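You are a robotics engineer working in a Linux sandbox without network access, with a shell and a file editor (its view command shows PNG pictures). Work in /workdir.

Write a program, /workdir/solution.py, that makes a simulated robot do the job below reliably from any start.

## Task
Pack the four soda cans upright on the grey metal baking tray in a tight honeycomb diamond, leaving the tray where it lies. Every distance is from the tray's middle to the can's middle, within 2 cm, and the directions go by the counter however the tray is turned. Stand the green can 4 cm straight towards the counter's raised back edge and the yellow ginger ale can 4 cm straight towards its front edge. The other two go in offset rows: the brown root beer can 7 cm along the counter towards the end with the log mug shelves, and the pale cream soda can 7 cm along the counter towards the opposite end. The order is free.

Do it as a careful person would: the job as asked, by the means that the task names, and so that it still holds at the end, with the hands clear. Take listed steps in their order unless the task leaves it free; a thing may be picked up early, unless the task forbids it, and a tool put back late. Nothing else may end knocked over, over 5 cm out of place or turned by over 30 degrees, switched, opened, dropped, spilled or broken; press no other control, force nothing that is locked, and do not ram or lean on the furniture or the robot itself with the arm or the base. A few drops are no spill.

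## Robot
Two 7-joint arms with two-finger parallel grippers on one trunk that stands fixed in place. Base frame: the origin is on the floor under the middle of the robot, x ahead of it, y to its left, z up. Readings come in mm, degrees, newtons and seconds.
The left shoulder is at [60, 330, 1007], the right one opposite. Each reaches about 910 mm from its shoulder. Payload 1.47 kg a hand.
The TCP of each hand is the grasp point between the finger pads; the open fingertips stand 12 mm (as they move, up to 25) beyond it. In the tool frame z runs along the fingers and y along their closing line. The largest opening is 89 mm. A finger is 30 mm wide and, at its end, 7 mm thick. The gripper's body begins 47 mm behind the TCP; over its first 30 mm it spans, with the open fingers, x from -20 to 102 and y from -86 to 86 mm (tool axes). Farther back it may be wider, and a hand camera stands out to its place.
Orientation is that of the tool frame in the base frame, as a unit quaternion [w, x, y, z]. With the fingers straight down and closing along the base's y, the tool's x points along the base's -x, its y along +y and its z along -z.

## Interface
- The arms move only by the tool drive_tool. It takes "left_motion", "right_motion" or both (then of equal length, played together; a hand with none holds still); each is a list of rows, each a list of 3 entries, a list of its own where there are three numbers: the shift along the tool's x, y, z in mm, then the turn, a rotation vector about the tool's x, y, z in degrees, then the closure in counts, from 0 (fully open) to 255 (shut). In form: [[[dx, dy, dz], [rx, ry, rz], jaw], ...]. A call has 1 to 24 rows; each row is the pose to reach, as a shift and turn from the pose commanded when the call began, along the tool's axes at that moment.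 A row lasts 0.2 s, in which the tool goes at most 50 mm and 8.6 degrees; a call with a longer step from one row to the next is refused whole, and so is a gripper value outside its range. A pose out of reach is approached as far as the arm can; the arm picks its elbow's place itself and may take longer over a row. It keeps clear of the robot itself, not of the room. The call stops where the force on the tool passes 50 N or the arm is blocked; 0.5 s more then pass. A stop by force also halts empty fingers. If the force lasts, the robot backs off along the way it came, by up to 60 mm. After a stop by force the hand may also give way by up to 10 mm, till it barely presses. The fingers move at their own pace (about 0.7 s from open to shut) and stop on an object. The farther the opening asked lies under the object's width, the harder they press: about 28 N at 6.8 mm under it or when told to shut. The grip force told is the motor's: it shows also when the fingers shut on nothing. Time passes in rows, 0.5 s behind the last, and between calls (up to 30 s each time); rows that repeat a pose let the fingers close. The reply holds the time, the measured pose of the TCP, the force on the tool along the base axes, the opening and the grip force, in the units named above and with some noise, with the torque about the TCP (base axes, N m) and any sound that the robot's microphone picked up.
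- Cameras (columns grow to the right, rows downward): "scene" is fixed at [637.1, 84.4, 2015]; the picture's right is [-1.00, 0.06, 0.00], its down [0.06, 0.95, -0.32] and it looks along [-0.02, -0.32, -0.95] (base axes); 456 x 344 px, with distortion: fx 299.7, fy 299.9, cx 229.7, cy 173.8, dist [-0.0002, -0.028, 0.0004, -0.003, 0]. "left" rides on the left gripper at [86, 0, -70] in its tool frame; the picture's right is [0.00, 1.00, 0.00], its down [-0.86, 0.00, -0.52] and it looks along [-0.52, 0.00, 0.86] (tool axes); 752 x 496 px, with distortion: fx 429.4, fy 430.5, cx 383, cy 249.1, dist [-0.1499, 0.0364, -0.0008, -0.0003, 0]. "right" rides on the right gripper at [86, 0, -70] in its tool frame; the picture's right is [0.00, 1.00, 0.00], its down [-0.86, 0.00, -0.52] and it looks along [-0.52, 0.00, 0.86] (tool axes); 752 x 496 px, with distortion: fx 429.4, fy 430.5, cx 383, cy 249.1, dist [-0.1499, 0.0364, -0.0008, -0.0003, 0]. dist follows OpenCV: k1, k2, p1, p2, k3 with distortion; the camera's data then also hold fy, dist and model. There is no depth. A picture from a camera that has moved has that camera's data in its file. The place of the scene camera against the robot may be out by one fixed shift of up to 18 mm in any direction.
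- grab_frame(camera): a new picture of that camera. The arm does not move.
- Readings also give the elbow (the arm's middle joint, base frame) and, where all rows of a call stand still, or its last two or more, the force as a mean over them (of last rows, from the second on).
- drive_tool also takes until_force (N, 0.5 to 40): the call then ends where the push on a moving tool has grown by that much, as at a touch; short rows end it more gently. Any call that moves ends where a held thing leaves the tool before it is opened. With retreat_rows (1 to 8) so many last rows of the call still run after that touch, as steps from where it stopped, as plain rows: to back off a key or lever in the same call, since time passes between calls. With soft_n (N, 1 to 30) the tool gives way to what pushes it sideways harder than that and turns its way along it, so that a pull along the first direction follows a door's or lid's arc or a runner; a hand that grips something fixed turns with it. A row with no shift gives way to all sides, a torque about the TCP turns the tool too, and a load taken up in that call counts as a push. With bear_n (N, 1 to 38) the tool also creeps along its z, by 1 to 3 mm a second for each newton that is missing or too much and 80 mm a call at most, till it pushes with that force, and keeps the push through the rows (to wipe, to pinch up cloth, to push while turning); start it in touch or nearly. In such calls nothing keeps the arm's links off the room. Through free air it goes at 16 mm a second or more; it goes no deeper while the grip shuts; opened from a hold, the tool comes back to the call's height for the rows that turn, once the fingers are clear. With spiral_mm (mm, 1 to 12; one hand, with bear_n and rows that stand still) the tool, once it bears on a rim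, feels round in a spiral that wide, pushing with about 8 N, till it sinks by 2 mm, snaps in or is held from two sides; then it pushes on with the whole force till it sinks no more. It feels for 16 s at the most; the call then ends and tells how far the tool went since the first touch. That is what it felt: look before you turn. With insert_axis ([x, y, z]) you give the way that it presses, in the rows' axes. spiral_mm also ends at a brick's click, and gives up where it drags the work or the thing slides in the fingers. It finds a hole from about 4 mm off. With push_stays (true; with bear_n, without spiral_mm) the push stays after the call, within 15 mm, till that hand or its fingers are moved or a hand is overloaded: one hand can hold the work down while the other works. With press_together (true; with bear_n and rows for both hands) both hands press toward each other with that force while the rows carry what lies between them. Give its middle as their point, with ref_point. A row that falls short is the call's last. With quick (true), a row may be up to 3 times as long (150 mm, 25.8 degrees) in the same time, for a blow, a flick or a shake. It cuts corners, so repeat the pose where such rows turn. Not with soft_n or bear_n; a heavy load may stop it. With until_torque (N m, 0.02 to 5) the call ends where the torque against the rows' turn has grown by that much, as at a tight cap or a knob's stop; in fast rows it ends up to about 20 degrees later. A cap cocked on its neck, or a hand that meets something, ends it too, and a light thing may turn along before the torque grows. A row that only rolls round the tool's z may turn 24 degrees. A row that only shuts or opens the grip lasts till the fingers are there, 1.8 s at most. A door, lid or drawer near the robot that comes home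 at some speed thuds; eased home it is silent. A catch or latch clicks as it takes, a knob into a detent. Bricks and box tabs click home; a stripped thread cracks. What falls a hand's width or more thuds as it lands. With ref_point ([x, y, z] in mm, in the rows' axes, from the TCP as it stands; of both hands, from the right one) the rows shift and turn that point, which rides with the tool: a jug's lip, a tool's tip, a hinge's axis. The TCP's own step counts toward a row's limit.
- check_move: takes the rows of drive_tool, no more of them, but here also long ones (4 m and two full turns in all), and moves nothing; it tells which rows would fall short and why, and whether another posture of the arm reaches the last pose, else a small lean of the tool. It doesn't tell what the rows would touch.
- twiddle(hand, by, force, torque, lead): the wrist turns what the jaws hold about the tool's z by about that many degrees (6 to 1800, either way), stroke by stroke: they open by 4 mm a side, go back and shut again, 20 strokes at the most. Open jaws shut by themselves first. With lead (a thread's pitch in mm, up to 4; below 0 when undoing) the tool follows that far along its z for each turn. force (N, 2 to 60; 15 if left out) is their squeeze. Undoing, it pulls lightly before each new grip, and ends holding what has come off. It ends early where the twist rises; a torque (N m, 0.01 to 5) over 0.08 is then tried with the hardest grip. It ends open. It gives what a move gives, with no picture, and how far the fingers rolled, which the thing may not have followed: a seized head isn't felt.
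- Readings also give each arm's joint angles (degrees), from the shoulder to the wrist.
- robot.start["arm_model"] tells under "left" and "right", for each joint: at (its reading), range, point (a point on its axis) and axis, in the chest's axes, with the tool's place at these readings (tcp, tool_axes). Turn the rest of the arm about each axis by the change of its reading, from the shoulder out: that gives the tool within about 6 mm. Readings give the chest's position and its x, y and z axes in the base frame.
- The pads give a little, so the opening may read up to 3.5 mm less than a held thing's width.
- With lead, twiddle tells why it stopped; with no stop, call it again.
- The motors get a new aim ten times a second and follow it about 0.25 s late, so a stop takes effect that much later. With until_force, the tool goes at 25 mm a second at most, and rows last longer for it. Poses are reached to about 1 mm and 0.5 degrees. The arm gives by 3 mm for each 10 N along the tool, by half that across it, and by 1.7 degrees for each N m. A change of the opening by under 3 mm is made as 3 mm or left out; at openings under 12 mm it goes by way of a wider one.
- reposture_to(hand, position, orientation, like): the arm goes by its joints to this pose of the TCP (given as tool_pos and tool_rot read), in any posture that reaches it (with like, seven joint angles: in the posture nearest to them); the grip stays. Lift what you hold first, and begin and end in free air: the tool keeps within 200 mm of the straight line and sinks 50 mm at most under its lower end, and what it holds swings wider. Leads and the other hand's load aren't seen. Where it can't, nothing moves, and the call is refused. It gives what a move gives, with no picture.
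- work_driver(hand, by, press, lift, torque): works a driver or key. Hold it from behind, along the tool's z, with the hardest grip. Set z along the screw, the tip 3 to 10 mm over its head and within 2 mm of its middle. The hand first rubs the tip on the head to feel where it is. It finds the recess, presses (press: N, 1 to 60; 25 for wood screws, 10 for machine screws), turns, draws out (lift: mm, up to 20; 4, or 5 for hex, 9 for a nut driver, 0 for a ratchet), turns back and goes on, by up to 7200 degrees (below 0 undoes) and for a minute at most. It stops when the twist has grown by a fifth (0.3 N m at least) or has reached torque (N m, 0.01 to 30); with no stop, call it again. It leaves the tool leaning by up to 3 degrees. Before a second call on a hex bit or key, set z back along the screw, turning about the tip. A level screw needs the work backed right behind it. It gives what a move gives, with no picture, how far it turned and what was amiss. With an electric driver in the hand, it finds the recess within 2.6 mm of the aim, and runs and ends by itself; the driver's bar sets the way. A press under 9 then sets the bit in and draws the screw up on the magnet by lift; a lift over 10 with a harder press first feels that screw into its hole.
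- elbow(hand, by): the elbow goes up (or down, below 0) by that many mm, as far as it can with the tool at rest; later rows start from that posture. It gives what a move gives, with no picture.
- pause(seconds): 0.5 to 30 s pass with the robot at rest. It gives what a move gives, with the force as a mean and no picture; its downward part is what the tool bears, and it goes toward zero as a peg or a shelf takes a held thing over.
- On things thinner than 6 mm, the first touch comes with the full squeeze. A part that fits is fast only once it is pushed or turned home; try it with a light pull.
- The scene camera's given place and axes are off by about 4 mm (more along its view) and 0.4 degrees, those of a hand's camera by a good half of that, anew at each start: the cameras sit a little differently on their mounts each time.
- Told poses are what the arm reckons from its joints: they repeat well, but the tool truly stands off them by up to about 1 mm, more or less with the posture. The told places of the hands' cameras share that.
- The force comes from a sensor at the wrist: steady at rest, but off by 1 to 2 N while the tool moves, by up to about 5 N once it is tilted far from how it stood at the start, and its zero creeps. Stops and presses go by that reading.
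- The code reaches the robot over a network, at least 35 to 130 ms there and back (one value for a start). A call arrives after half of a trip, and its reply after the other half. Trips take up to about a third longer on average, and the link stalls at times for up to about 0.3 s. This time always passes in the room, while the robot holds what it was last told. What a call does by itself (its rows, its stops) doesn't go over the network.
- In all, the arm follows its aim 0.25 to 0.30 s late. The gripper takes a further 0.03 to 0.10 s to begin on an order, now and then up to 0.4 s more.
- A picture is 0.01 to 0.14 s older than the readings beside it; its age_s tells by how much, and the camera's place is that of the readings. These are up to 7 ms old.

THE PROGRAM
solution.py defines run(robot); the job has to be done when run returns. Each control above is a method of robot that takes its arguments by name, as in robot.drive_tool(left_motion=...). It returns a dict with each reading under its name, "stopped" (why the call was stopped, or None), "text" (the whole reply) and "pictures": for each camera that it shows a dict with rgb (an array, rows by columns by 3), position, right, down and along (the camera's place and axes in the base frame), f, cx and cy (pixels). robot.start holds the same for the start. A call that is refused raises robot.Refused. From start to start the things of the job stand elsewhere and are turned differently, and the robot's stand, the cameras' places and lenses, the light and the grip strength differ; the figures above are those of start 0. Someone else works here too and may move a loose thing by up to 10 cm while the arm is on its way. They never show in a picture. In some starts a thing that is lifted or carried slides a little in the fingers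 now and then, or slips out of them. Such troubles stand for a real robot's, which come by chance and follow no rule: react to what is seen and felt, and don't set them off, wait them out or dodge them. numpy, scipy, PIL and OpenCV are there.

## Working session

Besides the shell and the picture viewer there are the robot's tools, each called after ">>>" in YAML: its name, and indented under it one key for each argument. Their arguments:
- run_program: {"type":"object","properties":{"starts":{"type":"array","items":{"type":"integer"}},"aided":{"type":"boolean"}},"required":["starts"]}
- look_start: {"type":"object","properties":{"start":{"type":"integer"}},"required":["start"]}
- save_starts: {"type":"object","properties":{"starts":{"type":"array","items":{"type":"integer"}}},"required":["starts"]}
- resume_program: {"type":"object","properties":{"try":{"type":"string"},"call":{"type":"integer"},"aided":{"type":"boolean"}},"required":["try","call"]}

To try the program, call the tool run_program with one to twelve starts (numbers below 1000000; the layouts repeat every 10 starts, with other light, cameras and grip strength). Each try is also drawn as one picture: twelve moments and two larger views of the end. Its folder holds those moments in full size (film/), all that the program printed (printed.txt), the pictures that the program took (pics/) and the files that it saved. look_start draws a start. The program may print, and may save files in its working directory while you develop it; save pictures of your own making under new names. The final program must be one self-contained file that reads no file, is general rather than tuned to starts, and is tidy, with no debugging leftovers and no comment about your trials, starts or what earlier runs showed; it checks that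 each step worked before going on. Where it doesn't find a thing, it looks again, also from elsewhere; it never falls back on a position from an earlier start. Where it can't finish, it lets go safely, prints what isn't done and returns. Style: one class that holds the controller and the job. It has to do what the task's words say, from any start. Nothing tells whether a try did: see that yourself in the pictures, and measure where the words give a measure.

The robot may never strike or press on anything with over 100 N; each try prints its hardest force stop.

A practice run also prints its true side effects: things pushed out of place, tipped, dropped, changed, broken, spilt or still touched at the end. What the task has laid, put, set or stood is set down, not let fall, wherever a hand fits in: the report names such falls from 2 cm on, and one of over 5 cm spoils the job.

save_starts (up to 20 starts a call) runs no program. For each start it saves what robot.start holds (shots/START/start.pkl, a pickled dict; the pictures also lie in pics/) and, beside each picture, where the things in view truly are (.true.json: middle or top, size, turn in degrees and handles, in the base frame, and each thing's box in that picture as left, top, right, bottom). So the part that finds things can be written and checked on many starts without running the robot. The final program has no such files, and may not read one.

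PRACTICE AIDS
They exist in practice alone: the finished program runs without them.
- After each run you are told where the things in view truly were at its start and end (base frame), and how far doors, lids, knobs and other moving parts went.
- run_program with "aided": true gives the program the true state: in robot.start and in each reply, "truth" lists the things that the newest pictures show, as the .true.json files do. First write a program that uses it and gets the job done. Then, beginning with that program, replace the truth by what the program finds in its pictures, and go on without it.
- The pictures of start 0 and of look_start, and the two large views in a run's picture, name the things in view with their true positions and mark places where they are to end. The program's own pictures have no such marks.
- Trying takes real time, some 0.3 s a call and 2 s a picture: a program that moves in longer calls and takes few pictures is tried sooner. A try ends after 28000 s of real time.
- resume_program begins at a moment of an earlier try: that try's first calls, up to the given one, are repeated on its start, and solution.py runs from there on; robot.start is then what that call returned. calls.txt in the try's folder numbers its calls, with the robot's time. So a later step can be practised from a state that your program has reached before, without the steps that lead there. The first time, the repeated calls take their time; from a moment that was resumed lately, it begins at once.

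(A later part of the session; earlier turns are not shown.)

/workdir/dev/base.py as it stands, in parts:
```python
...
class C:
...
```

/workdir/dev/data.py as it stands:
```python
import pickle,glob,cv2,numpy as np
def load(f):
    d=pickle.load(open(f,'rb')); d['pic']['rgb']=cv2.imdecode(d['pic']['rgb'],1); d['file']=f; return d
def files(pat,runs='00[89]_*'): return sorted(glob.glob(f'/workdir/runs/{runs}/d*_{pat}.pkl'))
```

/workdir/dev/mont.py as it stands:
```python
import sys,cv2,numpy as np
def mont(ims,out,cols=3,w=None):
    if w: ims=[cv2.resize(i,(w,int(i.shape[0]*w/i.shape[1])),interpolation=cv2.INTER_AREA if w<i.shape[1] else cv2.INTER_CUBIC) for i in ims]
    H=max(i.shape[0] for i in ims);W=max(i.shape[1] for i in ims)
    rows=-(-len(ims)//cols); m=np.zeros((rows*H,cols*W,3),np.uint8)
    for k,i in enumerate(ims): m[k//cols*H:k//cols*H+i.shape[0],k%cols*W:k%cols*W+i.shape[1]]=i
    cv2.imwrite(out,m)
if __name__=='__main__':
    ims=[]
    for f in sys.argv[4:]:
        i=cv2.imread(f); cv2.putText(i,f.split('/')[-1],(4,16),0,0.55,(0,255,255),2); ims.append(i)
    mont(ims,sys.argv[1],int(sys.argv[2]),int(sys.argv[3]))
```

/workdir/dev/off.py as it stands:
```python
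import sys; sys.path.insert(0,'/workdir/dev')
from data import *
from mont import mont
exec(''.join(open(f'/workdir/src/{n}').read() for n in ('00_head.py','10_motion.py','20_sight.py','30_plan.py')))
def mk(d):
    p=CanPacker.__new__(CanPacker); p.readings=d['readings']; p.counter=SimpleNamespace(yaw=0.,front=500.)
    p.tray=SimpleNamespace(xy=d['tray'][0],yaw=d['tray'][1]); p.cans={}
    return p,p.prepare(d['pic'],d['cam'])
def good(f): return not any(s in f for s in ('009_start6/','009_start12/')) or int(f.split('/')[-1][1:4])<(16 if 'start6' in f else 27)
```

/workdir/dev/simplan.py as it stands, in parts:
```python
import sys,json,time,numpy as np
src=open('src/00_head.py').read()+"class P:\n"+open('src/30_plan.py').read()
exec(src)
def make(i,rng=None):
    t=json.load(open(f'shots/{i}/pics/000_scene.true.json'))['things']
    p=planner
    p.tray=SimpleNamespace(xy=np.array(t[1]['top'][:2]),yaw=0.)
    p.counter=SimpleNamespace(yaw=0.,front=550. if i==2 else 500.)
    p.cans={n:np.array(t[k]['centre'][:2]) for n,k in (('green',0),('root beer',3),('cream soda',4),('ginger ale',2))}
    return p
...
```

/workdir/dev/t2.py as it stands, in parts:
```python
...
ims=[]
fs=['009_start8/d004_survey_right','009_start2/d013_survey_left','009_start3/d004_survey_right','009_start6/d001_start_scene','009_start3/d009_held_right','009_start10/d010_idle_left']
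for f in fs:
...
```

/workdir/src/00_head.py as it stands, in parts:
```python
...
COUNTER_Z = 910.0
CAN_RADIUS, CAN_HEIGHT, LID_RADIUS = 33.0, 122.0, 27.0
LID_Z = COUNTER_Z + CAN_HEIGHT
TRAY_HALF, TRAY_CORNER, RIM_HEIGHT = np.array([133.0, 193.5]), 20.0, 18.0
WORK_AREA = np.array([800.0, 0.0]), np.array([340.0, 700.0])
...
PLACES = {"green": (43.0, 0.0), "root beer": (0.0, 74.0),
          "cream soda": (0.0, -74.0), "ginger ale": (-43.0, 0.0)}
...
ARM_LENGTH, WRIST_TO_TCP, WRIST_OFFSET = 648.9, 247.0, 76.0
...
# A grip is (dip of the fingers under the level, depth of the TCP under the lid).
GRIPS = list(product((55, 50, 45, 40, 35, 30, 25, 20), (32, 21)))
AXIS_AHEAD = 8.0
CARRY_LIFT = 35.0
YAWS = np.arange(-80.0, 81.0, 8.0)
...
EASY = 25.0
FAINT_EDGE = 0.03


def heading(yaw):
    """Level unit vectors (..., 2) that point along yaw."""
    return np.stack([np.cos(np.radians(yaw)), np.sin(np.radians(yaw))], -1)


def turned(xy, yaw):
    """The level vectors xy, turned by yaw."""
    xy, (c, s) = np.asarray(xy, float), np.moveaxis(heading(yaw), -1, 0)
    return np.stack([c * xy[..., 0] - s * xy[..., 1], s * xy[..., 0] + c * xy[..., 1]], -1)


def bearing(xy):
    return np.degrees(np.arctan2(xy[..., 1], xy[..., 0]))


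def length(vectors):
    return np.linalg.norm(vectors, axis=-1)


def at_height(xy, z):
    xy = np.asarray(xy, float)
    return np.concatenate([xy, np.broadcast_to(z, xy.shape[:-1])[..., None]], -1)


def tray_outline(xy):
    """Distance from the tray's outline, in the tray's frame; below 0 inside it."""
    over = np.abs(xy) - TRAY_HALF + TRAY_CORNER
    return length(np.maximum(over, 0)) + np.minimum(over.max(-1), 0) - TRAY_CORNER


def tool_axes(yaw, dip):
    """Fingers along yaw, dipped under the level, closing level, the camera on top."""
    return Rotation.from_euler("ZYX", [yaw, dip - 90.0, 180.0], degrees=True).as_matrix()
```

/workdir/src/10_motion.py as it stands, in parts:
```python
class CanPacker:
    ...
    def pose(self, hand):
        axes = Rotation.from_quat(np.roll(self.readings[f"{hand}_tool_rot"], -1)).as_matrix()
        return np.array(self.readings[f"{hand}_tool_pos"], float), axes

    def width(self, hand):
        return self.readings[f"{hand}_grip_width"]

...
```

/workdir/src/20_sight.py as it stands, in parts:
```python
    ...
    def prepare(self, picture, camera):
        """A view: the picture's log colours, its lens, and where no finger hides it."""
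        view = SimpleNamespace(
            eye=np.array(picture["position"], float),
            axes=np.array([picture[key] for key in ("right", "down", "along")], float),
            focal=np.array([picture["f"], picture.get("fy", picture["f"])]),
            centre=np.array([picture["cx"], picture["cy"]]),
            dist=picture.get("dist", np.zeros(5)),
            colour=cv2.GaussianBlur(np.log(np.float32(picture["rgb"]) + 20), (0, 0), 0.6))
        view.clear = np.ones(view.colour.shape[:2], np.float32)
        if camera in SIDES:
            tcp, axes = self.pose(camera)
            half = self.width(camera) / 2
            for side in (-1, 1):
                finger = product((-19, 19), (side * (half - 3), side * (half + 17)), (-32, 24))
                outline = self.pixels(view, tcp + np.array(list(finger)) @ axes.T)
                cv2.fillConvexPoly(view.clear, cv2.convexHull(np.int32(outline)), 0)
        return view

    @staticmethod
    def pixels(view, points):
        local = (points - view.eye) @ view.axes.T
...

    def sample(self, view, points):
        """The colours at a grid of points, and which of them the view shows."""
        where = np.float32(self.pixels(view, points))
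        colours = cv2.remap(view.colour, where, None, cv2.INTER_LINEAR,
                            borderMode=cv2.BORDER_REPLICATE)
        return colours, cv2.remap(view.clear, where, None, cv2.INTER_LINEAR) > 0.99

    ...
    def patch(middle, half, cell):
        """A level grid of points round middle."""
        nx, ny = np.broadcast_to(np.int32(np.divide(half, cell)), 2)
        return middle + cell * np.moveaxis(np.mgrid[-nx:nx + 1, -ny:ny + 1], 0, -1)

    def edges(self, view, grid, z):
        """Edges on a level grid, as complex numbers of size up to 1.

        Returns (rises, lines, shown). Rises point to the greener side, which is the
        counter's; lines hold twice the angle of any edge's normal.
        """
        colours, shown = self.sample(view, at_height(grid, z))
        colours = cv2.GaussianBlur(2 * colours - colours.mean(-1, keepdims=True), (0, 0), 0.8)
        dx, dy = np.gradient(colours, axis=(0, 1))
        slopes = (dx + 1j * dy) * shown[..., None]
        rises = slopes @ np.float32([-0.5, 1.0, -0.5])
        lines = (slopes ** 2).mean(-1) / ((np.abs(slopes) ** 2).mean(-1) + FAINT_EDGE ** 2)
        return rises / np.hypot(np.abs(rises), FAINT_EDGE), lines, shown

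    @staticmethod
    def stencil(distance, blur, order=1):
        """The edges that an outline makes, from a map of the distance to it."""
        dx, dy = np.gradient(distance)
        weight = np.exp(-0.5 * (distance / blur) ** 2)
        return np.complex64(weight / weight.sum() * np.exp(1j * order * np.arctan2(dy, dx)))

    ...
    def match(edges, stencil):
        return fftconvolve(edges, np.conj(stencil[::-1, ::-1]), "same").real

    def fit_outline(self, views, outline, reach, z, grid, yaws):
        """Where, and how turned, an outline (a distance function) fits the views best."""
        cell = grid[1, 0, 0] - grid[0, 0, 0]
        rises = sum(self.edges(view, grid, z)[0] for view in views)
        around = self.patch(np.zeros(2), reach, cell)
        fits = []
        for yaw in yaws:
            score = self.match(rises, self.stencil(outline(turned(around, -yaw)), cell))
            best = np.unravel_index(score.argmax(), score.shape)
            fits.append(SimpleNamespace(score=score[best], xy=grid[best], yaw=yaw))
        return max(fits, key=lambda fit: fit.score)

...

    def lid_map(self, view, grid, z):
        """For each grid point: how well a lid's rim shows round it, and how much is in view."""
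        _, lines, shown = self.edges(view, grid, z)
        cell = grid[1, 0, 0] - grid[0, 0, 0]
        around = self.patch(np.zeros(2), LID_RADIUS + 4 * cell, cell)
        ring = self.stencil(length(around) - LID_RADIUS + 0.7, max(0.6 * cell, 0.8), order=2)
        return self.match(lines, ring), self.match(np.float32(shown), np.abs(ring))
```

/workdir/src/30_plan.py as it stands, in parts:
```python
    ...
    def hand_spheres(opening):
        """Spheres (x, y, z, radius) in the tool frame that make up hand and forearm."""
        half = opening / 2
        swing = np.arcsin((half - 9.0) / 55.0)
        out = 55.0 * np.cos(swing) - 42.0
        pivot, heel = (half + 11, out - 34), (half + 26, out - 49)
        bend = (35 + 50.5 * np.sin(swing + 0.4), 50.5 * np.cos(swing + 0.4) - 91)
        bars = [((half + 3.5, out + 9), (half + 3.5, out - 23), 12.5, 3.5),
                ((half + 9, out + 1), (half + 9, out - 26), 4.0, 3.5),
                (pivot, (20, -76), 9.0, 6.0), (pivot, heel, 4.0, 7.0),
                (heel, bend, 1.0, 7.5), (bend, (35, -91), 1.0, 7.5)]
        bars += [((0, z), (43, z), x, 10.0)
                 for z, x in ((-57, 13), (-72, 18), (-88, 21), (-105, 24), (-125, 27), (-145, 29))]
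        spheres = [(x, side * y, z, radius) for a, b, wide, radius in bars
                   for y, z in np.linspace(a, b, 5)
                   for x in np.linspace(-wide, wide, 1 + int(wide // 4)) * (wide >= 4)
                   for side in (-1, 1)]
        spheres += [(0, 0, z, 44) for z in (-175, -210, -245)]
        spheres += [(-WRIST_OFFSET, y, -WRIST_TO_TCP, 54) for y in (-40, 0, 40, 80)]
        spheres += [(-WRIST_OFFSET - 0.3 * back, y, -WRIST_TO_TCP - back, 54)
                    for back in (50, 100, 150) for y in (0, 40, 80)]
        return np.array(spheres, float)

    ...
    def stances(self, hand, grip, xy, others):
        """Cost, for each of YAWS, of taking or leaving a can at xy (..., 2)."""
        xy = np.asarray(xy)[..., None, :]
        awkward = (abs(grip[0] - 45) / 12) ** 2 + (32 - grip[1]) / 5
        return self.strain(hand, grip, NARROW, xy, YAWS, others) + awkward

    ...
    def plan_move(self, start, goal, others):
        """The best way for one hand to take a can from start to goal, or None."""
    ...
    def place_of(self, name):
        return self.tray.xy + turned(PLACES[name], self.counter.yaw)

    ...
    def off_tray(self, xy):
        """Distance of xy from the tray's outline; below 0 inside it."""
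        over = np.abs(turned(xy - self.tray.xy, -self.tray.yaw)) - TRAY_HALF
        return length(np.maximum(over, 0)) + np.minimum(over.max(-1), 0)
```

View /tmp/a.png

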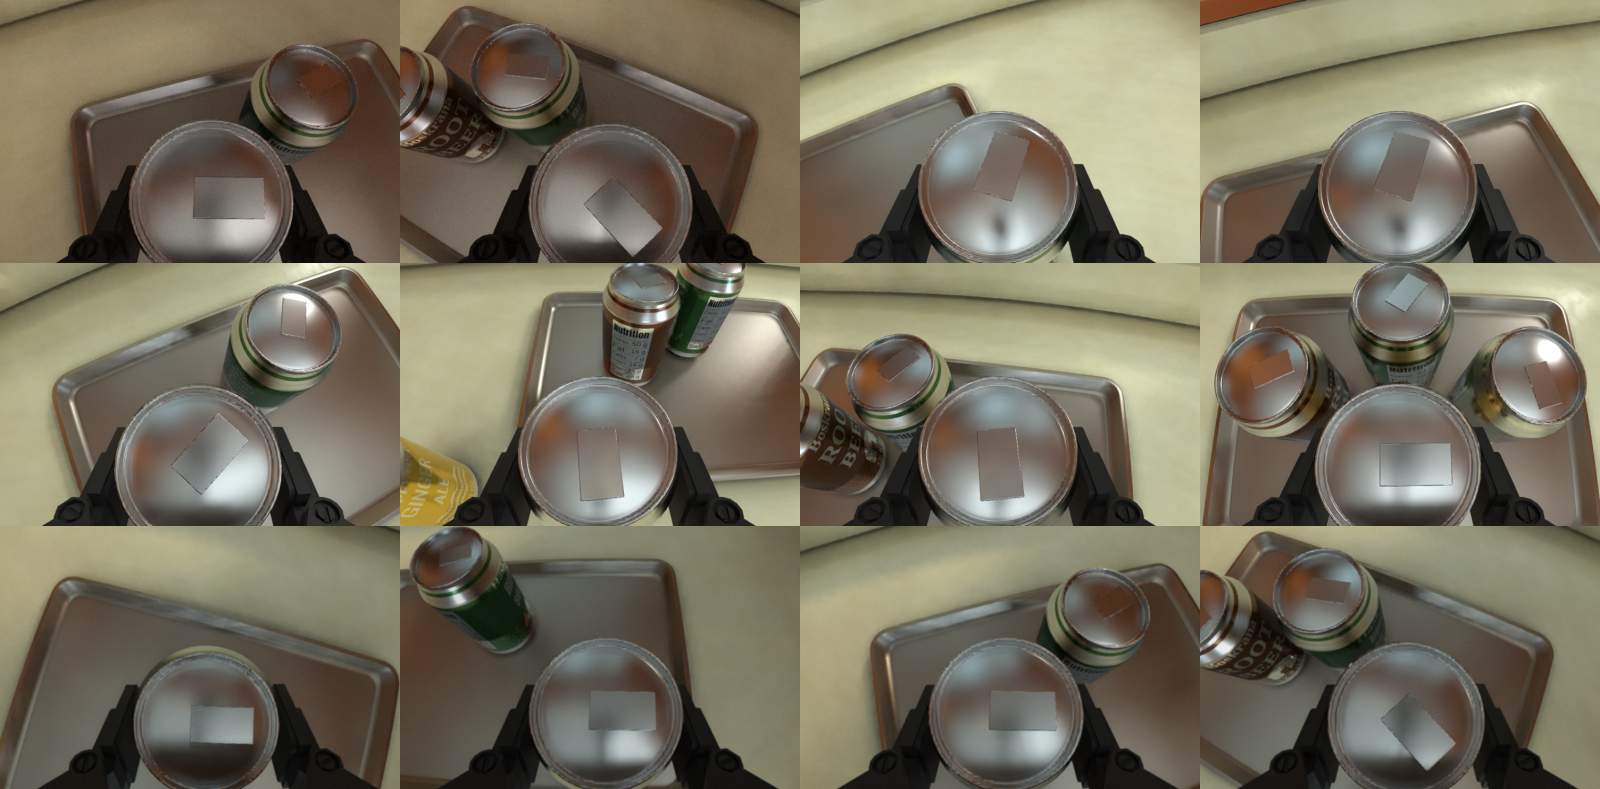

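```bash
cd /workdir/dev; cat > t9.py <<'E'
from off import *
def lid(p,v,h,depth,half,cell=1.):
    tcp,axes=p.pose(h)
    grid=tcp[:2]+turned(p.patch(np.array([AXIS_AHEAD,0]),half,cell),bearing(axes[:,2]))
    return p.edges(v,grid,tcp[2]+depth)[1]
E={'tmpl':[],'ring':[]}
for f in filter(good,files('around_*')):
    d=load(f); p,v=mk(d); h=d['cam']; tcp,axes=p.pose(h)
    n=min(d['cans'],key=lambda n:length(d['cans'][n]-tcp[:2]))
    depth=d['z'][n][0]+61-tcp[2]
    r=length(p.patch(np.zeros(2),32,1.))
    T=lid(p,v,h,depth,32)*(abs(r-25.5)<4); T/=(abs(T)**2).sum()
    R=p.stencil(r-26.3,1.5,2)
    k=int(f.split('/')[-1][1:4])
    for j in (1,2,3):
        for g in glob.glob(f.rsplit('/',1)[0]+f'/d{k+j:03d}_held_*'):
            e=load(g); q,w=mk(e); t2,a2=q.pose(h)
            drops=np.arange(-10,62,2.)
            L=[lid(q,w,h,depth-s,50) for s in drops]
            true=depth-(e['z'][n][0]+61-t2[2])
            for nm,K in (('tmpl',T),('ring',R)):
              S=np.array([q.match(l,K) for l in L])
              b=np.unravel_index(S.argmax(),S.shape)
              E[nm].append([drops[b[0]]-true,S.max()])
              if abs(true)>4.5: print(nm,g[-32:],'true',round(true),e['z'][n][1],'est',drops[b[0]],b[1]-50,b[2]-50,S.max().round(2),q.width(h))
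for nm in E: print(nm,np.percentile(E[nm],[0,5,50,95,98],axis=0).round(2).T)
E
python t9.py
```

```text
tmpl /009_start12/d027_held_right.pkl true 24 2 est 24.0 1 1 0.63 65.6
ring /009_start12/d027_held_right.pkl true 24 2 est 32.0 5 3 0.52 65.6
tmpl /009_start12/d028_held_right.pkl true 23 14 est 26.0 -3 1 0.64 65.2
ring /009_start12/d028_held_right.pkl true 23 14 est 32.0 -2 2 0.56 65.2
tmpl /009_start12/d029_held_right.pkl true 23 12 est 26.0 -3 1 0.65 65.2
ring /009_start12/d029_held_right.pkl true 23 12 est 32.0 -1 2 0.59 65.2
tmpl s/009_start9/d038_held_right.pkl true 20 3 est 20.0 8 0 0.56 65.6
ring s/009_start9/d038_held_right.pkl true 20 3 est 36.0 16 0 0.53 65.6
tmpl s/009_start9/d039_held_right.pkl true 19 3 est 18.0 8 -1 0.57 65.6
ring s/009_start9/d039_held_right.pkl true 19 3 est 36.0 15 1 0.55 65.6
tmpl [[-1.   -0.68  1.2  23.23 33.61]
 [ 0.33  0.42  0.51  0.63  0.66]]
ring [[-0.7   8.65 17.95 35.63 44.05]
 [ 0.32  0.35  0.41  0.49  0.53]]
```

```bash
cd /workdir/dev; cat > t9.py <<'E'
from off import *
import time
def lid(p,v,h,depth,half,cell=1.):
    tcp,axes=p.pose(h)
    grid=tcp[:2]+turned(p.patch(np.array([AXIS_AHEAD,0]),half,cell),bearing(axes[:,2]))
    return p.edges(v,grid,tcp[2]+depth)[1]
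for cell in (.5,.7):
 E={'disc':[],'ncc':[]};t=time.time()
 for f in filter(good,files('around_*')):
    d=load(f); p,v=mk(d); h=d['cam']; tcp,axes=p.pose(h)
    n=min(d['cans'],key=lambda n:length(d['cans'][n]-tcp[:2]))
    depth=d['z'][n][0]+61-tcp[2]
    r=length(p.patch(np.zeros(2),30,cell))
    T=lid(p,v,h,depth,30,cell)*(r<28.5); T/=np.linalg.norm(T)
    k=int(f.split('/')[-1][1:4])
    for j in (2,3):
        for g in glob.glob(f.rsplit('/',1)[0]+f'/d{k+j:03d}_held_*'):
            e=load(g); q,w=mk(e); t2,a2=q.pose(h)
            drops=np.arange(-6,62,2.)
            L=[lid(q,w,h,depth-s,50,cell) for s in drops]
            true=depth-(e['z'][n][0]+61-t2[2])
            S=np.array([q.match(l,T) for l in L])
            N=np.array([np.sqrt(np.maximum(q.match(abs(l)**2,np.float32(r<28.5)),1)) for l in L])
            for nm,S in (('disc',S/N[3].max()),('ncc',S/N)):
              b=np.unravel_index(S.argmax(),S.shape)
              far=abs(drops-true)>7
              E[nm].append([drops[b[0]]-true,S.max(),S[far].max()/S.max()])
              if abs(true)>4.5 and nm=='ncc': print(nm,g[-32:],'true',round(true),e['z'][n][1],'est',drops[b[0]],round(b[1]*cell-50),round(b[2]*cell-50),S.max().round(2),q.width(h))
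 for nm in E: print(cell,nm,np.percentile(E[nm],[0,5,50,95,100],axis=0).round(2).T.tolist(),(time.time()-t)/len(E[nm]))
E
python t9.py
```

```text
ncc /009_start12/d028_held_right.pkl true 23 14 est 26.0 -3 0 0.34 65.2
ncc /009_start12/d029_held_right.pkl true 23 12 est 24.0 -3 0 0.36 65.2
ncc s/009_start9/d038_held_right.pkl true 20 3 est 18.0 8 0 0.5 65.6
ncc s/009_start9/d039_held_right.pkl true 19 3 est 16.0 8 0 0.47 65.6
0.5 disc [[-3.5, -1.0, -0.2, 1.25, 2.9], [0.36, 0.41, 0.57, 0.69, 0.72], [0.61, 0.67, 0.77, 0.84, 0.95]] 0.4710669194658597
0.5 ncc [[-2.8, -1.0, -0.2, 1.05, 2.9], [0.34, 0.47, 0.65, 0.73, 0.77], [0.69, 0.74, 0.8, 0.86, 0.94]] 0.4710686852534612
ncc /009_start12/d028_held_right.pkl true 23 14 est 52.0 12 3 0.31 65.2
ncc /009_start12/d029_held_right.pkl true 23 12 est 24.0 -3 0 0.34 65.2
ncc s/009_start9/d038_held_right.pkl true 20 3 est 16.0 7 0 0.57 65.6
ncc s/009_start9/d039_held_right.pkl true 19 3 est 16.0 7 0 0.52 65.6
0.7 disc [[-4.8, -1.0, -0.1, 1.6, 2.9], [0.31, 0.44, 0.62, 0.72, 0.76], [0.66, 0.72, 0.81, 0.88, 0.99]] 0.2687425414721171
0.7 ncc [[-3.5, -0.93, -0.0, 1.73, 28.9], [0.31, 0.44, 0.67, 0.76, 0.77], [0.72, 0.76, 0.83, 0.91, 1.0]] 0.2687444215019544
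```

```bash
cd /workdir && python - <<'E'
s=open('src/20_sight.py').read()
i=s.index('    def lid_map')
s=s[:i]+'''    def sight_cans(self, view):
        """Upright cans in one view: a colourless round lid on a can's silhouette."""
        cell, above = 2.0, view.eye[2] - LID_Z - 2
        grid = self.patch(*WORK_AREA, cell)
        edges = self.edges(view, grid, LID_Z + 2)
        radius = length(self.patch(np.zeros(2), CAN_RADIUS + 2, cell))
        ring = self.stencil(radius - LID_RADIUS + 0.7, 1.2, order=2)
        part = self.match(np.float32(edges.shown), np.abs(ring))
        lids = self.match(edges.lines, ring) * (part > 0.6) / np.maximum(part, 0.8)

        def along(xy, angles, z):
            """Mean edge along points of the can's wall, at the best of a few radii."""
            wall = xy + (CAN_RADIUS + np.arange(-3, 4.0))[:, None, None] * heading(angles)
            seen = view.eye[:2] + (wall - view.eye[:2]) * np.c_[above / (view.eye[2] - z)]
            lines = ndimage.map_coordinates(edges.lines, (seen - grid[0, 0]).T / cell, order=1).T
            return (lines * np.exp(-2j * np.radians(angles))).real.mean(-1).max()

        sightings, heights = [], COUNTER_Z + np.linspace(15, 102, 10)
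        for peak in np.argwhere((lids == ndimage.maximum_filter(lids, 9)) & (lids > 0.3)):
            xy = grid[tuple(peak)]
            away, facing = length(view.eye[:2] - xy), bearing(view.eye[:2] - xy)
            flank = np.degrees(np.arccos(CAN_RADIUS / max(away, CAN_RADIUS)))
            body = np.mean([along(xy, facing + flank, heights), along(xy, facing - flank, heights),
                            along(xy, facing + flank * np.linspace(-0.7, 0.7, 9), COUNTER_Z + 10)])
            lid = self.sample(view, at_height(self.patch(xy, 16, cell), LID_Z))[0] @ GREENNESS
            tint = np.percentile(lid, 90) - np.median(lid)
            weight = 0.4 * min(away / above, 1)
            score = (1 - weight) * lids[tuple(peak)] + weight * body - 2 * max(tint - 0.04, 0)
            sightings.append(SimpleNamespace(xy=xy, score=score, ring=lids[tuple(peak)], body=body, tint=tint,
                                             doubt=3 + (away ** 2 + above ** 2) / above / 80))
        return sightings

'''
old=s[s.index('    def edges('):s.index('    @staticmethod\n    def stencil')]
new='''    def edges(self, view, grid, z):
        """Edges on a level grid, as complex numbers of size up to 1.

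        Rises point to the greener side, which is the counter's. Lines have twice
        the angle of any edge's normal.
        """
        pixels_a_cell = length(grid[1, 0] - grid[0, 0]) * view.focal[0] / (view.eye[2] - z)
        colours, shown = self.sample(view, at_height(grid, z), BLUR * pixels_a_cell)
        colours = cv2.GaussianBlur(2 * colours - colours.mean(-1, keepdims=True), (0, 0), 0.8)
        dx, dy = np.gradient(colours, axis=(0, 1))
        slopes = (dx + 1j * dy) * shown[..., None]
        rises = slopes @ GREENNESS
        return SimpleNamespace(
            rises=rises / np.hypot(np.abs(rises), FAINT_EDGE), shown=shown,
            lines=(slopes ** 2).mean(-1) / ((np.abs(slopes) ** 2).mean(-1) + FAINT_EDGE ** 2))

'''
s=s.replace(old,new).replace("self.edges(view, grid, z)[0]","self.edges(view, grid, z).rises")
s=s.replace("def sample(self, view, points):","def sample(self, view, points, blur=0.0):").replace("cv2.remap(view.colour, where, None, cv2.INTER_LINEAR,\n                            borderMode","cv2.remap(cv2.GaussianBlur(view.colour, (0, 0), max(blur, 0.6)), where, None,\n                            cv2.INTER_LINEAR, borderMode").replace("cv2.GaussianBlur(np.log(np.float32(picture[\"rgb\"]) + 20), (0, 0), 0.6))","np.log(np.float32(picture[\"rgb\"]) + 20))")
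open('src/20_sight.py','w').write(s)
s=open('src/00_head.py').read()
s=s.replace("FAINT_EDGE = 0.03\n","FAINT_EDGE = 0.03\nBLUR = 0.25\nGREENNESS = np.float32([-0.5, 1.0, -0.5])\n")
open('src/00_head.py','w').write(s)
E
cd dev; cat > t10.py <<'E'
import off,sys
from off import *
off.BLUR=float(sys.argv[1])
for tag in ('survey_[lr]*','hover_*','around_*','left_*'):
  rows=[];T=[];miss=[]
  for f in list(filter(good,files(tag)))[::2 if 'sur' in tag else 1]:
    d=load(f); p,v=mk(d); C=np.array(list(d['cans'].values()))
    kept=[]
    for s in sorted(p.sight_cans(v),key=lambda s:-s.score):
        if all(length(s.xy-k.xy)>55 for k in kept):
            kept.append(s); s.err=length(C-s.xy).min(); s.f=f[-32:]
            (rows if s.err>22 else T).append(s)
    if 'sur' not in tag:
        xy=C[length(C-p.pose(d['cam'])[0][:2]).argmin()]
        miss.append(max([s.score for s in kept if length(s.xy-xy)<10],default=0))
  rows.sort(key=lambda r:-r.score); T.sort(key=lambda r:r.score)
  G=[t for t in T if t.score>.45]
  print(tag,len(T),'true',np.percentile([t.score for t in T],[0,1,5,10,50]).round(2),'false',[round(float(r.score),2) for r in rows[:4]],'target',np.round(sorted(miss)[:4],2),'err/doubt',np.percentile([t.err/t.doubt for t in G],[50,95,100]).round(2),'err',np.percentile([t.err for t in G],[50,95,100]).round(1))
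E
(python t10.py 0 > /tmp/o1 & python t10.py 0.3 > /tmp/o2; wait; cat /tmp/o1 /tmp/o2)
```

```text
survey_[lr]* 204 true [0.27 0.48 0.52 0.56 0.7 ] false [0.44, 0.41, 0.4, 0.39] target [] err/doubt [0.29 0.66 0.84] err [ 4.1 10.8 14.9]
hover_* 64 true [0.34 0.41 0.61 0.68 0.76] false [0.51, 0.5, 0.47, 0.46] target [0.61 0.61 0.64 0.68] err/doubt [0.45 0.83 1.75] err [ 2.2  4.5 13.9]
around_* 50 true [0.34 0.34 0.35 0.37 0.51] false [0.34, 0.32, 0.32, 0.32] target [0.   0.   0.34 0.35] err/doubt [0.79 1.67 3.78] err [ 3.2  8.1 18.1]
left_* 114 true [0.37 0.42 0.52 0.54 0.61] false [0.34, 0.34, 0.34, 0.33] target [0.   0.53 0.53 0.55] err/doubt [0.49 1.16 2.12] err [ 2.8  6.2 12.2]
survey_[lr]* 204 true [0.27 0.47 0.52 0.56 0.7 ] false [0.44, 0.41, 0.4, 0.39] target [] err/doubt [0.29 0.66 0.84] err [ 4.1 10.8 14.9]
hover_* 64 true [0.35 0.41 0.64 0.68 0.77] false [0.49, 0.47, 0.47, 0.47] target [0.64 0.66 0.68 0.68] err/doubt [0.45 0.9  1.75] err [ 2.2  4.5 13.9]
around_* 49 true [0.34 0.34 0.36 0.38 0.53] false [0.34, 0.31, 0.31, 0.3] target [0.   0.   0.34 0.36] err/doubt [0.73 1.16 3.78] err [ 2.9  4.6 18.1]
left_* 114 true [0.36 0.41 0.52 0.55 0.62] false [0.36, 0.34, 0.34, 0.34] target [0.54 0.55 0.57 0.58] err/doubt [0.48 1.03 2.12] err [ 2.8  5.1 12.2]
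```

```bash
cd /workdir/dev; sed -i 's/^BLUR = 0.25/BLUR = 0.3/' ../src/00_head.py; cat > t11.py <<'E'
from off import *
ims=[]
for f in list(filter(good,files('hover_*')+files('left_*'))):
    d=load(f); p,v=mk(d); C=np.array(list(d['cans'].values()))
    kept=[]
    for s in sorted(p.sight_cans(v),key=lambda s:-s.score):
        if all(length(s.xy-k.xy)>55 for k in kept):
            kept.append(s); err=length(C-s.xy).min()
            if s.score>.44 and err>1.3*s.doubt:
                print(f[-30:],round(err),{k:np.round(x,2).tolist() for k,x in vars(s).items()})
                g=p.patch(s.xy,100,1.); c,sh=p.sample(v,at_height(g,LID_Z+2))
                im=np.uint8(np.clip((np.exp(c)-20)*1.3,0,255)*(.4+.6*sh[...,None])); im[abs(length(g-s.xy)-27)<.4]=(0,255,255)
                for xy in C: im[length(g-xy)<2]=(255,0,0)
                ims.append(im[::-1,::-1,::-1])
mont(ims,'/tmp/a.png',6)
def lid(p,v,h,xy,z,half,cell=.5):
    tcp,axes=p.pose(h)
    grid=xy+turned(p.patch(np.zeros(2),half,cell),bearing(axes[:,2]))
    return p.edges(v,grid,z).lines
E=[]
for f in filter(good,files('hover_*')):
    d=load(f); p,v=mk(d); h=d['cam']; tcp,axes=p.pose(h)
    k=int(f.split('/')[-1][1:4]); g=glob.glob(f.rsplit('/',1)[0]+f'/d{k+1:03d}_around_*')
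    if not g: continue
    e=load(g[0]); q,w=mk(e)
    n=min(d['cans'],key=lambda n:length(d['cans'][n]-q.pose(h)[0][:2])); xy=d['cans'][n]
    r=length(p.patch(np.zeros(2),30,.5))
    T=lid(p,v,h,xy,LID_Z,30)*(r<28.5); T/=(abs(T)**2).sum()
    drops=np.arange(-6,62,2.)
    S=np.array([q.match(lid(q,w,h,xy,LID_Z-s,50),T) for s in drops]); b=np.unravel_index(S.argmax(),S.shape)
    S2=np.array([q.match(lid(q,w,h,xy+(70,20),LID_Z-s,50),T) for s in drops[::3]])
    E.append([drops[b[0]],b[1]/2-50,b[2]/2-50,S.max(),S2.max()])
print(np.percentile(E,[0,5,50,95,100],axis=0).round(2).T)
E
python t11.py
```

```text
009_start1/d025_hover_left.pkl 47 {'xy': [832.0, 218.0], 'score': 0.49, 'ring': 0.4300000071525574, 'body': 0.63, 'tint': 0.05000000074505806, 'doubt': 12.86}
009_start1/d025_hover_left.pkl 97 {'xy': [780.0, 162.0], 'score': 0.45, 'ring': 0.36000001430511475, 'body': 0.57, 'tint': 0.0, 'doubt': 12.58}
009_start1/d035_hover_left.pkl 39 {'xy': [846.0, 222.0], 'score': 0.47, 'ring': 0.3700000047683716, 'body': 0.67, 'tint': 0.05000000074505806, 'doubt': 8.56}
09_start11/d025_hover_left.pkl 49 {'xy': [830.0, 218.0], 'score': 0.47, 'ring': 0.41999998688697815, 'body': 0.62, 'tint': 0.05999999865889549, 'doubt': 12.74}
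09_start11/d035_hover_left.pkl 40 {'xy': [846.0, 224.0], 'score': 0.47, 'ring': 0.3799999952316284, 'body': 0.67, 'tint': 0.05000000074505806, 'doubt': 8.49}
009_start8/d035_hover_left.pkl 14 {'xy': [796.0, 140.0], 'score': 0.47, 'ring': 0.4000000059604645, 'body': 0.69, 'tint': 0.05999999865889549, 'doubt': 7.94}
008_start0/d021_left_right.pkl 12 {'xy': [850.0, -128.0], 'score': 0.48, 'ring': 0.550000011920929, 'body': 0.26, 'tint': 0.029999999329447746, 'doubt': 5.74}
009_start3/d021_left_right.pkl 11 {'xy': [830.0, -188.0], 'score': 0.58, 'ring': 0.6000000238418579, 'body': 0.54, 'tint': 0.029999999329447746, 'doubt': 5.6}
[[-2.    0.    4.    9.2  12.  ]
 [-0.5  -0.3   1.    2.5   3.  ]
 [-2.   -0.8   0.    0.5   1.  ]
 [ 0.37  0.44  0.52  0.69  0.72]
 [ 0.07  0.09  0.17  0.31  0.35]]
```

View /tmp/a.png

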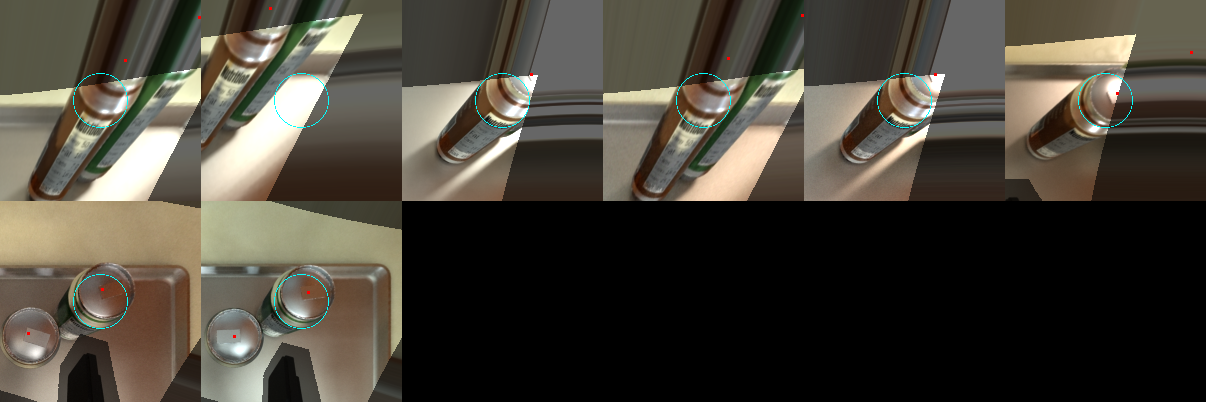

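```bash
cd /workdir/dev; cat > t12.py <<'E'
from off import *
d=load(files('survey_left')[0]); p,v0=mk(d)
def view(tcp,axes):
    p.readings={'left_tool_pos':tcp,'left_tool_rot':np.roll(Rotation.from_matrix(axes).as_quat(),1),'left_grip_width':88.9}
    pic=dict(d['pic']); pic['rgb']=pic['rgb']; pic['position']=tcp+axes@[86,0,-70]
    pic['right']=axes@[0,1,0]; pic['down']=axes@[-.857,0,-.515]; pic['along']=axes@[-.515,0,.857]
    return p.prepare(pic,'left')
g=p.patch(np.array([750.,0]),(220,400),20.).reshape(-1,1,2); P=at_height(g+36*heading(np.arange(0,360,30.)),LID_Z)
core=(abs(g[:,0,1])<330)&(g[:,0,0]>560)
R=[]
for x,y,z,dip,yaw in product((380,420,470),(150,190,230),(1380,1430),(24,28,32),(8,14,20,26)):
    vis=[]
    for s in (1,-1):
        v=view(np.array([x,s*y,z],float),tool_axes(-s*yaw,dip)); where=np.float32(p.pixels(v,P))
        vis.append((cv2.remap(v.clear,where,None,cv2.INTER_LINEAR)>.99).all(1))
    slant=length(g[:,0]-v.eye[:2])/(v.eye[2]-LID_Z)
    R.append((round((vis[0]&vis[1]).mean(),3),round((vis[0]|vis[1]).mean(),3),round((vis[0]&vis[1])[core].mean(),3),x,y,z,dip,yaw,round(slant.mean(),2)))
for x in (380,420,470):
  for r in sorted([r for r in R if r[3]==x],key=lambda r:-r[0]-3*r[1])[:6]: print(*r)
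E
python t12.py
```

```text
0.914 1.0 0.986 380 230 1430 32 20 0.98
0.89 0.999 0.977 380 190 1430 32 14 0.95
0.926 0.986 1.0 380 230 1430 32 14 0.98
0.881 1.0 0.968 380 230 1430 32 26 0.98
0.883 0.998 0.954 380 150 1380 32 14 1.03
0.889 0.996 0.968 380 230 1380 28 20 1.11
0.858 1.0 0.957 420 230 1430 32 26 0.92
0.87 0.995 0.975 420 230 1430 32 20 0.92
0.834 0.996 0.934 420 190 1380 32 20 0.99
0.824 0.999 0.929 420 230 1380 32 26 1.02
0.819 1.0 0.932 420 190 1430 32 20 0.89
0.824 0.996 0.931 420 230 1380 28 26 1.04
0.796 0.99 0.924 470 230 1430 32 26 0.85
0.813 0.977 0.931 470 230 1380 32 26 0.94
0.756 0.995 0.866 470 190 1380 32 26 0.91
0.729 0.999 0.856 470 190 1430 32 26 0.82
0.735 0.992 0.854 470 190 1430 32 20 0.82
0.707 1.0 0.802 470 150 1380 32 26 0.88
```

```bash
cd /workdir && python - <<'E'
s=open('src/00_head.py').read()
s=s.replace('''GRIPS = list(product((55, 50, 45, 40, 35, 30, 25, 20), (32, 21)))
''','''# The deepest of each dip leaves the lid just clear of the palm.
DEEPEST = {55: 36, 50: 37, 45: 38, 40: 40, 35: 43, 30: 44, 25: 44, 20: 44}
GRIPS = [(dip, depth) for dip in DEEPEST for depth in (DEEPEST[dip], 29, 21)]
''').replace("CARRY_LIFT = 35.0","CARRY_LIFT = 45.0")
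open('src/00_head.py','w').write(s)
s=open('src/30_plan.py').read()
old=s[s.index("        spheres += [(0, 0, z, 44)"):s.index("        return np.array(spheres, float)")]
new='''        spheres += [(-50, y, z, 4) for y in (-14, 0, 14) for z in (-83, -97, -112)]
        spheres += [(0, 0, z, 44) for z in (-175, -210, -245)]
        spheres += [(-WRIST_OFFSET - 0.5 * back, y, -WRIST_TO_TCP - 0.87 * back, 48)
                    for back in (0, 50, 100, 150) for y in (-80, -40, 0, 40, 80)]
'''
s=s.replace(old,new).replace("(abs(grip[0] - 45) / 12) ** 2 + (32 - grip[1]) / 5","((grip[0] - 42) / 12) ** 2 + max(40 - grip[1], 0) / 4")
s=s.replace('''        over = np.abs(turned(xy - self.tray.xy, -self.tray.yaw)) - TRAY_HALF
        return length(np.maximum(over, 0)) + np.minimum(over.max(-1), 0)
''','''        return tray_outline(turned(xy - self.tray.xy, -self.tray.yaw))
''')
open('src/30_plan.py','w').write(s)
E
time python dev/simplan.py | cut -c1-170
```

```text
0 [ 819. -131.]
   green       right (50, 21) [ 720. -408.  -32.] -> [ 862. -131.   16.] final=True cost 18.9 gaps [14. 22.] 22 len 321 2.9s
   root beer   right (40, 40) [ 599. -410.   -8.] -> [819. -57. -16.] final=True cost 5.6 gaps [22. 18.] 17 len 437 0.1s
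   cream soda  right (40, 40) [602. 165.  40.] -> [ 819. -205.   24.] final=True cost 4.0 gaps [22. 19.] 17 len 438 0.2s
   ginger ale  right (40, 40) [720. 152.  32.] -> [ 776. -131.    0.] final=True cost 9.1 gaps [22.  9.] 12 len 307 0.0s
1 [871. 119.]
   green       left  (30, 44) [ 720. -183.  -72.] -> [914. 119.  -8.] final=True cost 7.7 gaps [22. 22.] 22 len 371 0.2s
   root beer   left  (40, 40) [ 598. -209.  -40.] -> [871. 193. -16.] final=True cost 4.8 gaps [22. 18.] 17 len 498 0.1s
   cream soda  left  (30, 44) [613. 381.   0.] -> [871.  45.   8.] final=True cost 10.3 gaps [22. 13.] 14 len 430 0.1s
   ginger ale  left  (40, 40) [720. 377.   0.] -> [828. 119.   0.] final=True cost 8.9 gaps [22.  9.] 12 len 298 0.0s
2 [786. -10.]
   green       right (45, 21) [ 701. -272.   40.] -> [829. -10.  24.] final=True cost 20.0 gaps [10. 22.] 22 len 311 0.1s
   root beer   left  (40, 40) [ 579. -270.  -48.] -> [786.  64. -16.] final=True cost 4.7 gaps [22. 18.] 17 len 423 0.2s
   cream soda  right (40, 40) [579. 270.  48.] -> [786. -84.  24.] final=True cost 4.3 gaps [22. 19.] 17 len 436 0.1s
   ginger ale  left  (40, 40) [709. 280.  -8.] -> [743. -10.   0.] final=True cost 9.6 gaps [22.  9.] 12 len 313 0.0s
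3 [ 795. -195.]
   green       right (35, 43) [ 720. -456.  -72.] -> [ 838. -195.    8.] final=True cost 10.7 gaps [13. 22.] 22 len 295 0.1s
   root beer   right (40, 40) [ 600. -469.  -16.] -> [ 795. -121.  -16.] final=True cost 5.2 gaps [22. 18.] 17 len 424 0.2s
   cream soda  right (40, 40) [627.  99.  32.] -> [ 795. -269.   24.] final=True cost 4.0 gaps [22. 19.] 17 len 420 0.1s
   ginger ale  right (40, 40) [720. 104.  32.] -> [ 752. -195.    0.] final=True cost 9.0 gaps [22.  9.] 12 len 321 0.0s
4 [762.  23.]
   green       right (50, 37) [ 720. -245.   40.] -> [805.  23.  24.] final=True cost 12.0 gaps [11. 22.] 22 len 298 0.0s
   root beer   left  (40, 40) [ 590. -235.  -48.] -> [762.  97. -16.] final=True cost 3.9 gaps [22. 18.] 17 len 391 0.1s
   cream soda  right (40, 40) [580. 296.  48.] -> [762. -51.  24.] final=True cost 3.5 gaps [22. 19.] 17 len 409 0.1s
   ginger ale  left  (40, 40) [720. 315.   0.] -> [719.  23.   0.] final=True cost 9.6 gaps [22.  9.] 12 len 328 0.1s
5 [763.  26.]
   green       right (50, 37) [ 720. -255.   40.] -> [806.  26.  24.] final=True cost 12.6 gaps [11. 22.] 22 len 311 0.1s
   root beer   left  (40, 40) [ 590. -245.  -48.] -> [763. 100. -16.] final=True cost 4.0 gaps [22. 18.] 17 len 398 0.1s
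   cream soda  right (40, 40) [595. 310.  48.] -> [763. -48.  24.] final=True cost 3.6 gaps [22. 19.] 17 len 415 0.1s
   ginger ale  left  (40, 40) [731. 294.  -8.] -> [720.  26.   0.] final=True cost 9.4 gaps [22.  9.] 12 len 306 0.1s
6 [812.  28.]
   green       right (55, 21) [ 720. -259.    8.] -> [788. -92.  16.] final=False cost 15.7 gaps [14. 22.] 22 len 183 0.3s
   green       left  (40, 40) [788. -92. -32.] -> [855.  28. -24.] final=True cost 1.5 gaps [22. 22.] 22 len 140 0.1s
   root beer   left  (40, 40) [ 607. -247.  -48.] -> [812. 102. -16.] final=True cost 4.1 gaps [22. 18.] 17 len 418 0.1s
   cream soda  right (40, 40) [607. 306.  48.] -> [812. -46.  24.] final=True cost 3.6 gaps [22. 19.] 17 len 428 0.1s
   ginger ale  left  (40, 40) [720. 301.   0.] -> [769.  28.   0.] final=True cost 9.3 gaps [22.  9.] 12 len 298 0.1s
7 [ 730. -175.]
   green       right (40, 40) [ 720. -459.  -72.] -> [ 773. -175.    8.] final=True cost 7.1 gaps [22. 22.] 22 len 298 0.1s
   root beer   right (40, 40) [ 591. -485.  -16.] -> [ 730. -101.  -16.] final=True cost 5.5 gaps [22. 18.] 17 len 432 0.2s
   cream soda  right (40, 40) [590.  91.  40.] -> [ 730. -249.   24.] final=True cost 3.6 gaps [22. 19.] 17 len 382 0.1s
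   ginger ale  right (40, 40) [720. 101.  32.] -> [ 687. -175.    0.] final=True cost 9.2 gaps [22.  9.] 12 len 317 0.1s
8 [801.  54.]
   green       right (30, 44) [ 720. -242.   64.] -> [844.  54.  16.] final=True cost 18.9 gaps [ 6. 22.] 14 len 334 0.1s
   root beer   left  (45, 38) [ 590. -232.  -48.] -> [801. 128. -24.] final=True cost 4.8 gaps [22. 19.] 17 len 429 0.1s
   cream soda  right (40, 40) [590. 308.  48.] -> [801. -20.  24.] final=True cost 3.4 gaps [22. 19.] 17 len 407 0.1s
   ginger ale  left  (40, 40) [709. 302.   0.] -> [758.  54.   0.] final=True cost 9.0 gaps [22.  9.] 12 len 273 0.1s
9 [ 762. -223.]
   green       right (55, 36) [ 720. -497.  -48.] -> [ 805. -223.    8.] final=True cost 9.6 gaps [16. 22.] 22 len 297 0.1s
   root beer   right (40, 40) [ 590. -487.  -16.] -> [ 762. -149.  -16.] final=True cost 4.9 gaps [22. 18.] 17 len 404 0.1s
   cream soda  right (40, 40) [590.  53.  32.] -> [ 762. -297.   24.] final=True cost 4.0 gaps [22. 19.] 17 len 405 0.2s
   ginger ale  right (40, 40) [698.  41.  24.] -> [ 719. -223.    0.] final=True cost 8.8 gaps [22.  9.] 12 len 287 0.1s
real	0m8.575s
user	0m7.377s
sys	0m1.379s
```

```bash
cd /workdir && cat > dev/order.py <<'E'
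import sys; sys.path.insert(0,'dev')
from simplan import *
for i in range(10):
    p=make(i); start=dict(p.cans); memo={}
    def step(done,n):
        k=(frozenset(done),n)
        if k not in memo:
            o=[p.place_of(m) if m in done else start[m] for m in start if m!=n]
            memo[k]=p.plan_move(start[n],p.place_of(n),o)
        return memo[k]
    R=[]
    for perm in permutations(PLACES):
        ms=[step(perm[:k],perm[k]) for k in range(4)]
        if all(ms): R.append((sum(m.cost for m in ms),perm,ms))
    R.sort(key=lambda r:r[0])
    print(i,[round(r[0]) for r in R if r[1]==tuple(PLACES)])
    for c,perm,ms in R[:2]: print('   ',round(c),[(n[:4],m.hand[0],m.grip,int(m.path[0,2]),int(m.path[-1,2]),round(m.cost)) for n,m in zip(perm,ms)])
E
python dev/order.py
```

```text
0 [38]
    31 [('root', 'r', (40, 40), -8, 16, 3), ('gree', 'r', (35, 43), -8, 48, 14), ('crea', 'r', (40, 40), 40, 24, 4), ('ging', 'r', (40, 40), 32, 0, 9)]
    38 [('gree', 'r', (50, 21), -32, 16, 19), ('root', 'r', (40, 40), -8, -16, 6), ('crea', 'r', (40, 40), 40, 24, 4), ('ging', 'r', (40, 40), 32, 0, 9)]
1 [32]
    32 [('gree', 'l', (30, 44), -72, -8, 8), ('crea', 'l', (30, 44), 0, 8, 10), ('root', 'l', (40, 40), -40, -16, 5), ('ging', 'l', (40, 40), 0, 0, 9)]
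    32 [('gree', 'l', (30, 44), -72, -8, 8), ('root', 'l', (40, 40), -40, -16, 5), ('crea', 'l', (30, 44), 0, 8, 10), ('ging', 'l', (40, 40), 0, 0, 9)]
2 [39]
    30 [('root', 'r', (40, 40), 8, 24, 4), ('gree', 'r', (35, 43), 8, 56, 13), ('crea', 'r', (40, 40), 48, 24, 4), ('ging', 'l', (40, 40), -8, 0, 10)]
    38 [('gree', 'r', (45, 21), 40, 24, 20), ('crea', 'r', (45, 38), 48, 24, 5), ('ging', 'l', (40, 40), -8, -24, 3), ('root', 'l', (35, 43), -48, -72, 10)]
3 [29]
    29 [('gree', 'r', (35, 43), -72, 8, 11), ('root', 'r', (40, 40), -16, -16, 5), ('crea', 'r', (40, 40), 32, 24, 4), ('ging', 'r', (40, 40), 32, 0, 9)]
    29 [('gree', 'r', (35, 43), -72, 8, 11), ('crea', 'r', (40, 40), 32, 16, 4), ('root', 'r', (40, 40), -16, -16, 5), ('ging', 'r', (40, 40), 32, 0, 9)]
4 [29]
    27 [('root', 'r', (40, 40), 8, 32, 3), ('gree', 'r', (35, 43), 8, 64, 10), ('crea', 'r', (40, 40), 48, 24, 4), ('ging', 'l', (40, 40), 0, 0, 10)]
    28 [('gree', 'r', (50, 37), 40, 24, 12), ('crea', 'r', (40, 40), 48, 16, 4), ('ging', 'l', (40, 40), 0, -24, 3), ('root', 'l', (40, 40), -48, -72, 9)]
5 [30]
    27 [('root', 'r', (40, 40), 8, 32, 3), ('gree', 'r', (35, 43), 8, 64, 11), ('crea', 'r', (40, 40), 48, 24, 4), ('ging', 'l', (40, 40), -8, 0, 9)]
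    28 [('gree', 'r', (50, 37), 40, 24, 13), ('crea', 'r', (40, 40), 48, 16, 4), ('ging', 'l', (40, 40), -8, -24, 2), ('root', 'l', (40, 40), -48, -72, 9)]
6 []
    34 [('root', 'l', (40, 40), -48, -8, 3), ('gree', 'r', (30, 44), 8, 48, 18), ('crea', 'r', (40, 40), 48, 24, 4), ('ging', 'l', (40, 40), 0, 0, 9)]
    53 [('root', 'l', (40, 40), -48, -8, 3), ('gree', 'r', (30, 44), 8, 48, 18), ('ging', 'l', (55, 21), 0, 8, 21), ('crea', 'r', (35, 43), 48, 64, 12)]
7 [25]
    25 [('root', 'r', (40, 40), -16, 16, 3), ('gree', 'r', (40, 40), -8, 72, 9), ('crea', 'r', (40, 40), 40, 24, 4), ('ging', 'r', (40, 40), 32, 0, 9)]
    25 [('gree', 'r', (40, 40), -72, 8, 7), ('root', 'r', (40, 40), -16, -16, 6), ('crea', 'r', (40, 40), 40, 24, 4), ('ging', 'r', (40, 40), 32, 0, 9)]
8 [36]
    33 [('root', 'l', (40, 40), -48, -8, 4), ('gree', 'r', (30, 44), 8, 48, 17), ('crea', 'r', (40, 40), 48, 24, 3), ('ging', 'l', (40, 40), 0, 0, 9)]
    36 [('gree', 'r', (30, 44), 64, 16, 19), ('crea', 'r', (40, 40), 48, 16, 4), ('root', 'l', (40, 40), -48, -24, 4), ('ging', 'l', (40, 40), 0, 0, 9)]
9 [27]
    27 [('gree', 'r', (55, 36), -48, 8, 10), ('root', 'r', (40, 40), -16, -16, 5), ('crea', 'r', (40, 40), 32, 24, 4), ('ging', 'r', (40, 40), 24, 0, 9)]
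    27 [('root', 'r', (40, 40), -16, 16, 3), ('gree', 'r', (40, 40), -16, 64, 11), ('crea', 'r', (40, 40), 32, 24, 4), ('ging', 'r', (40, 40), 24, 0, 9)]
```

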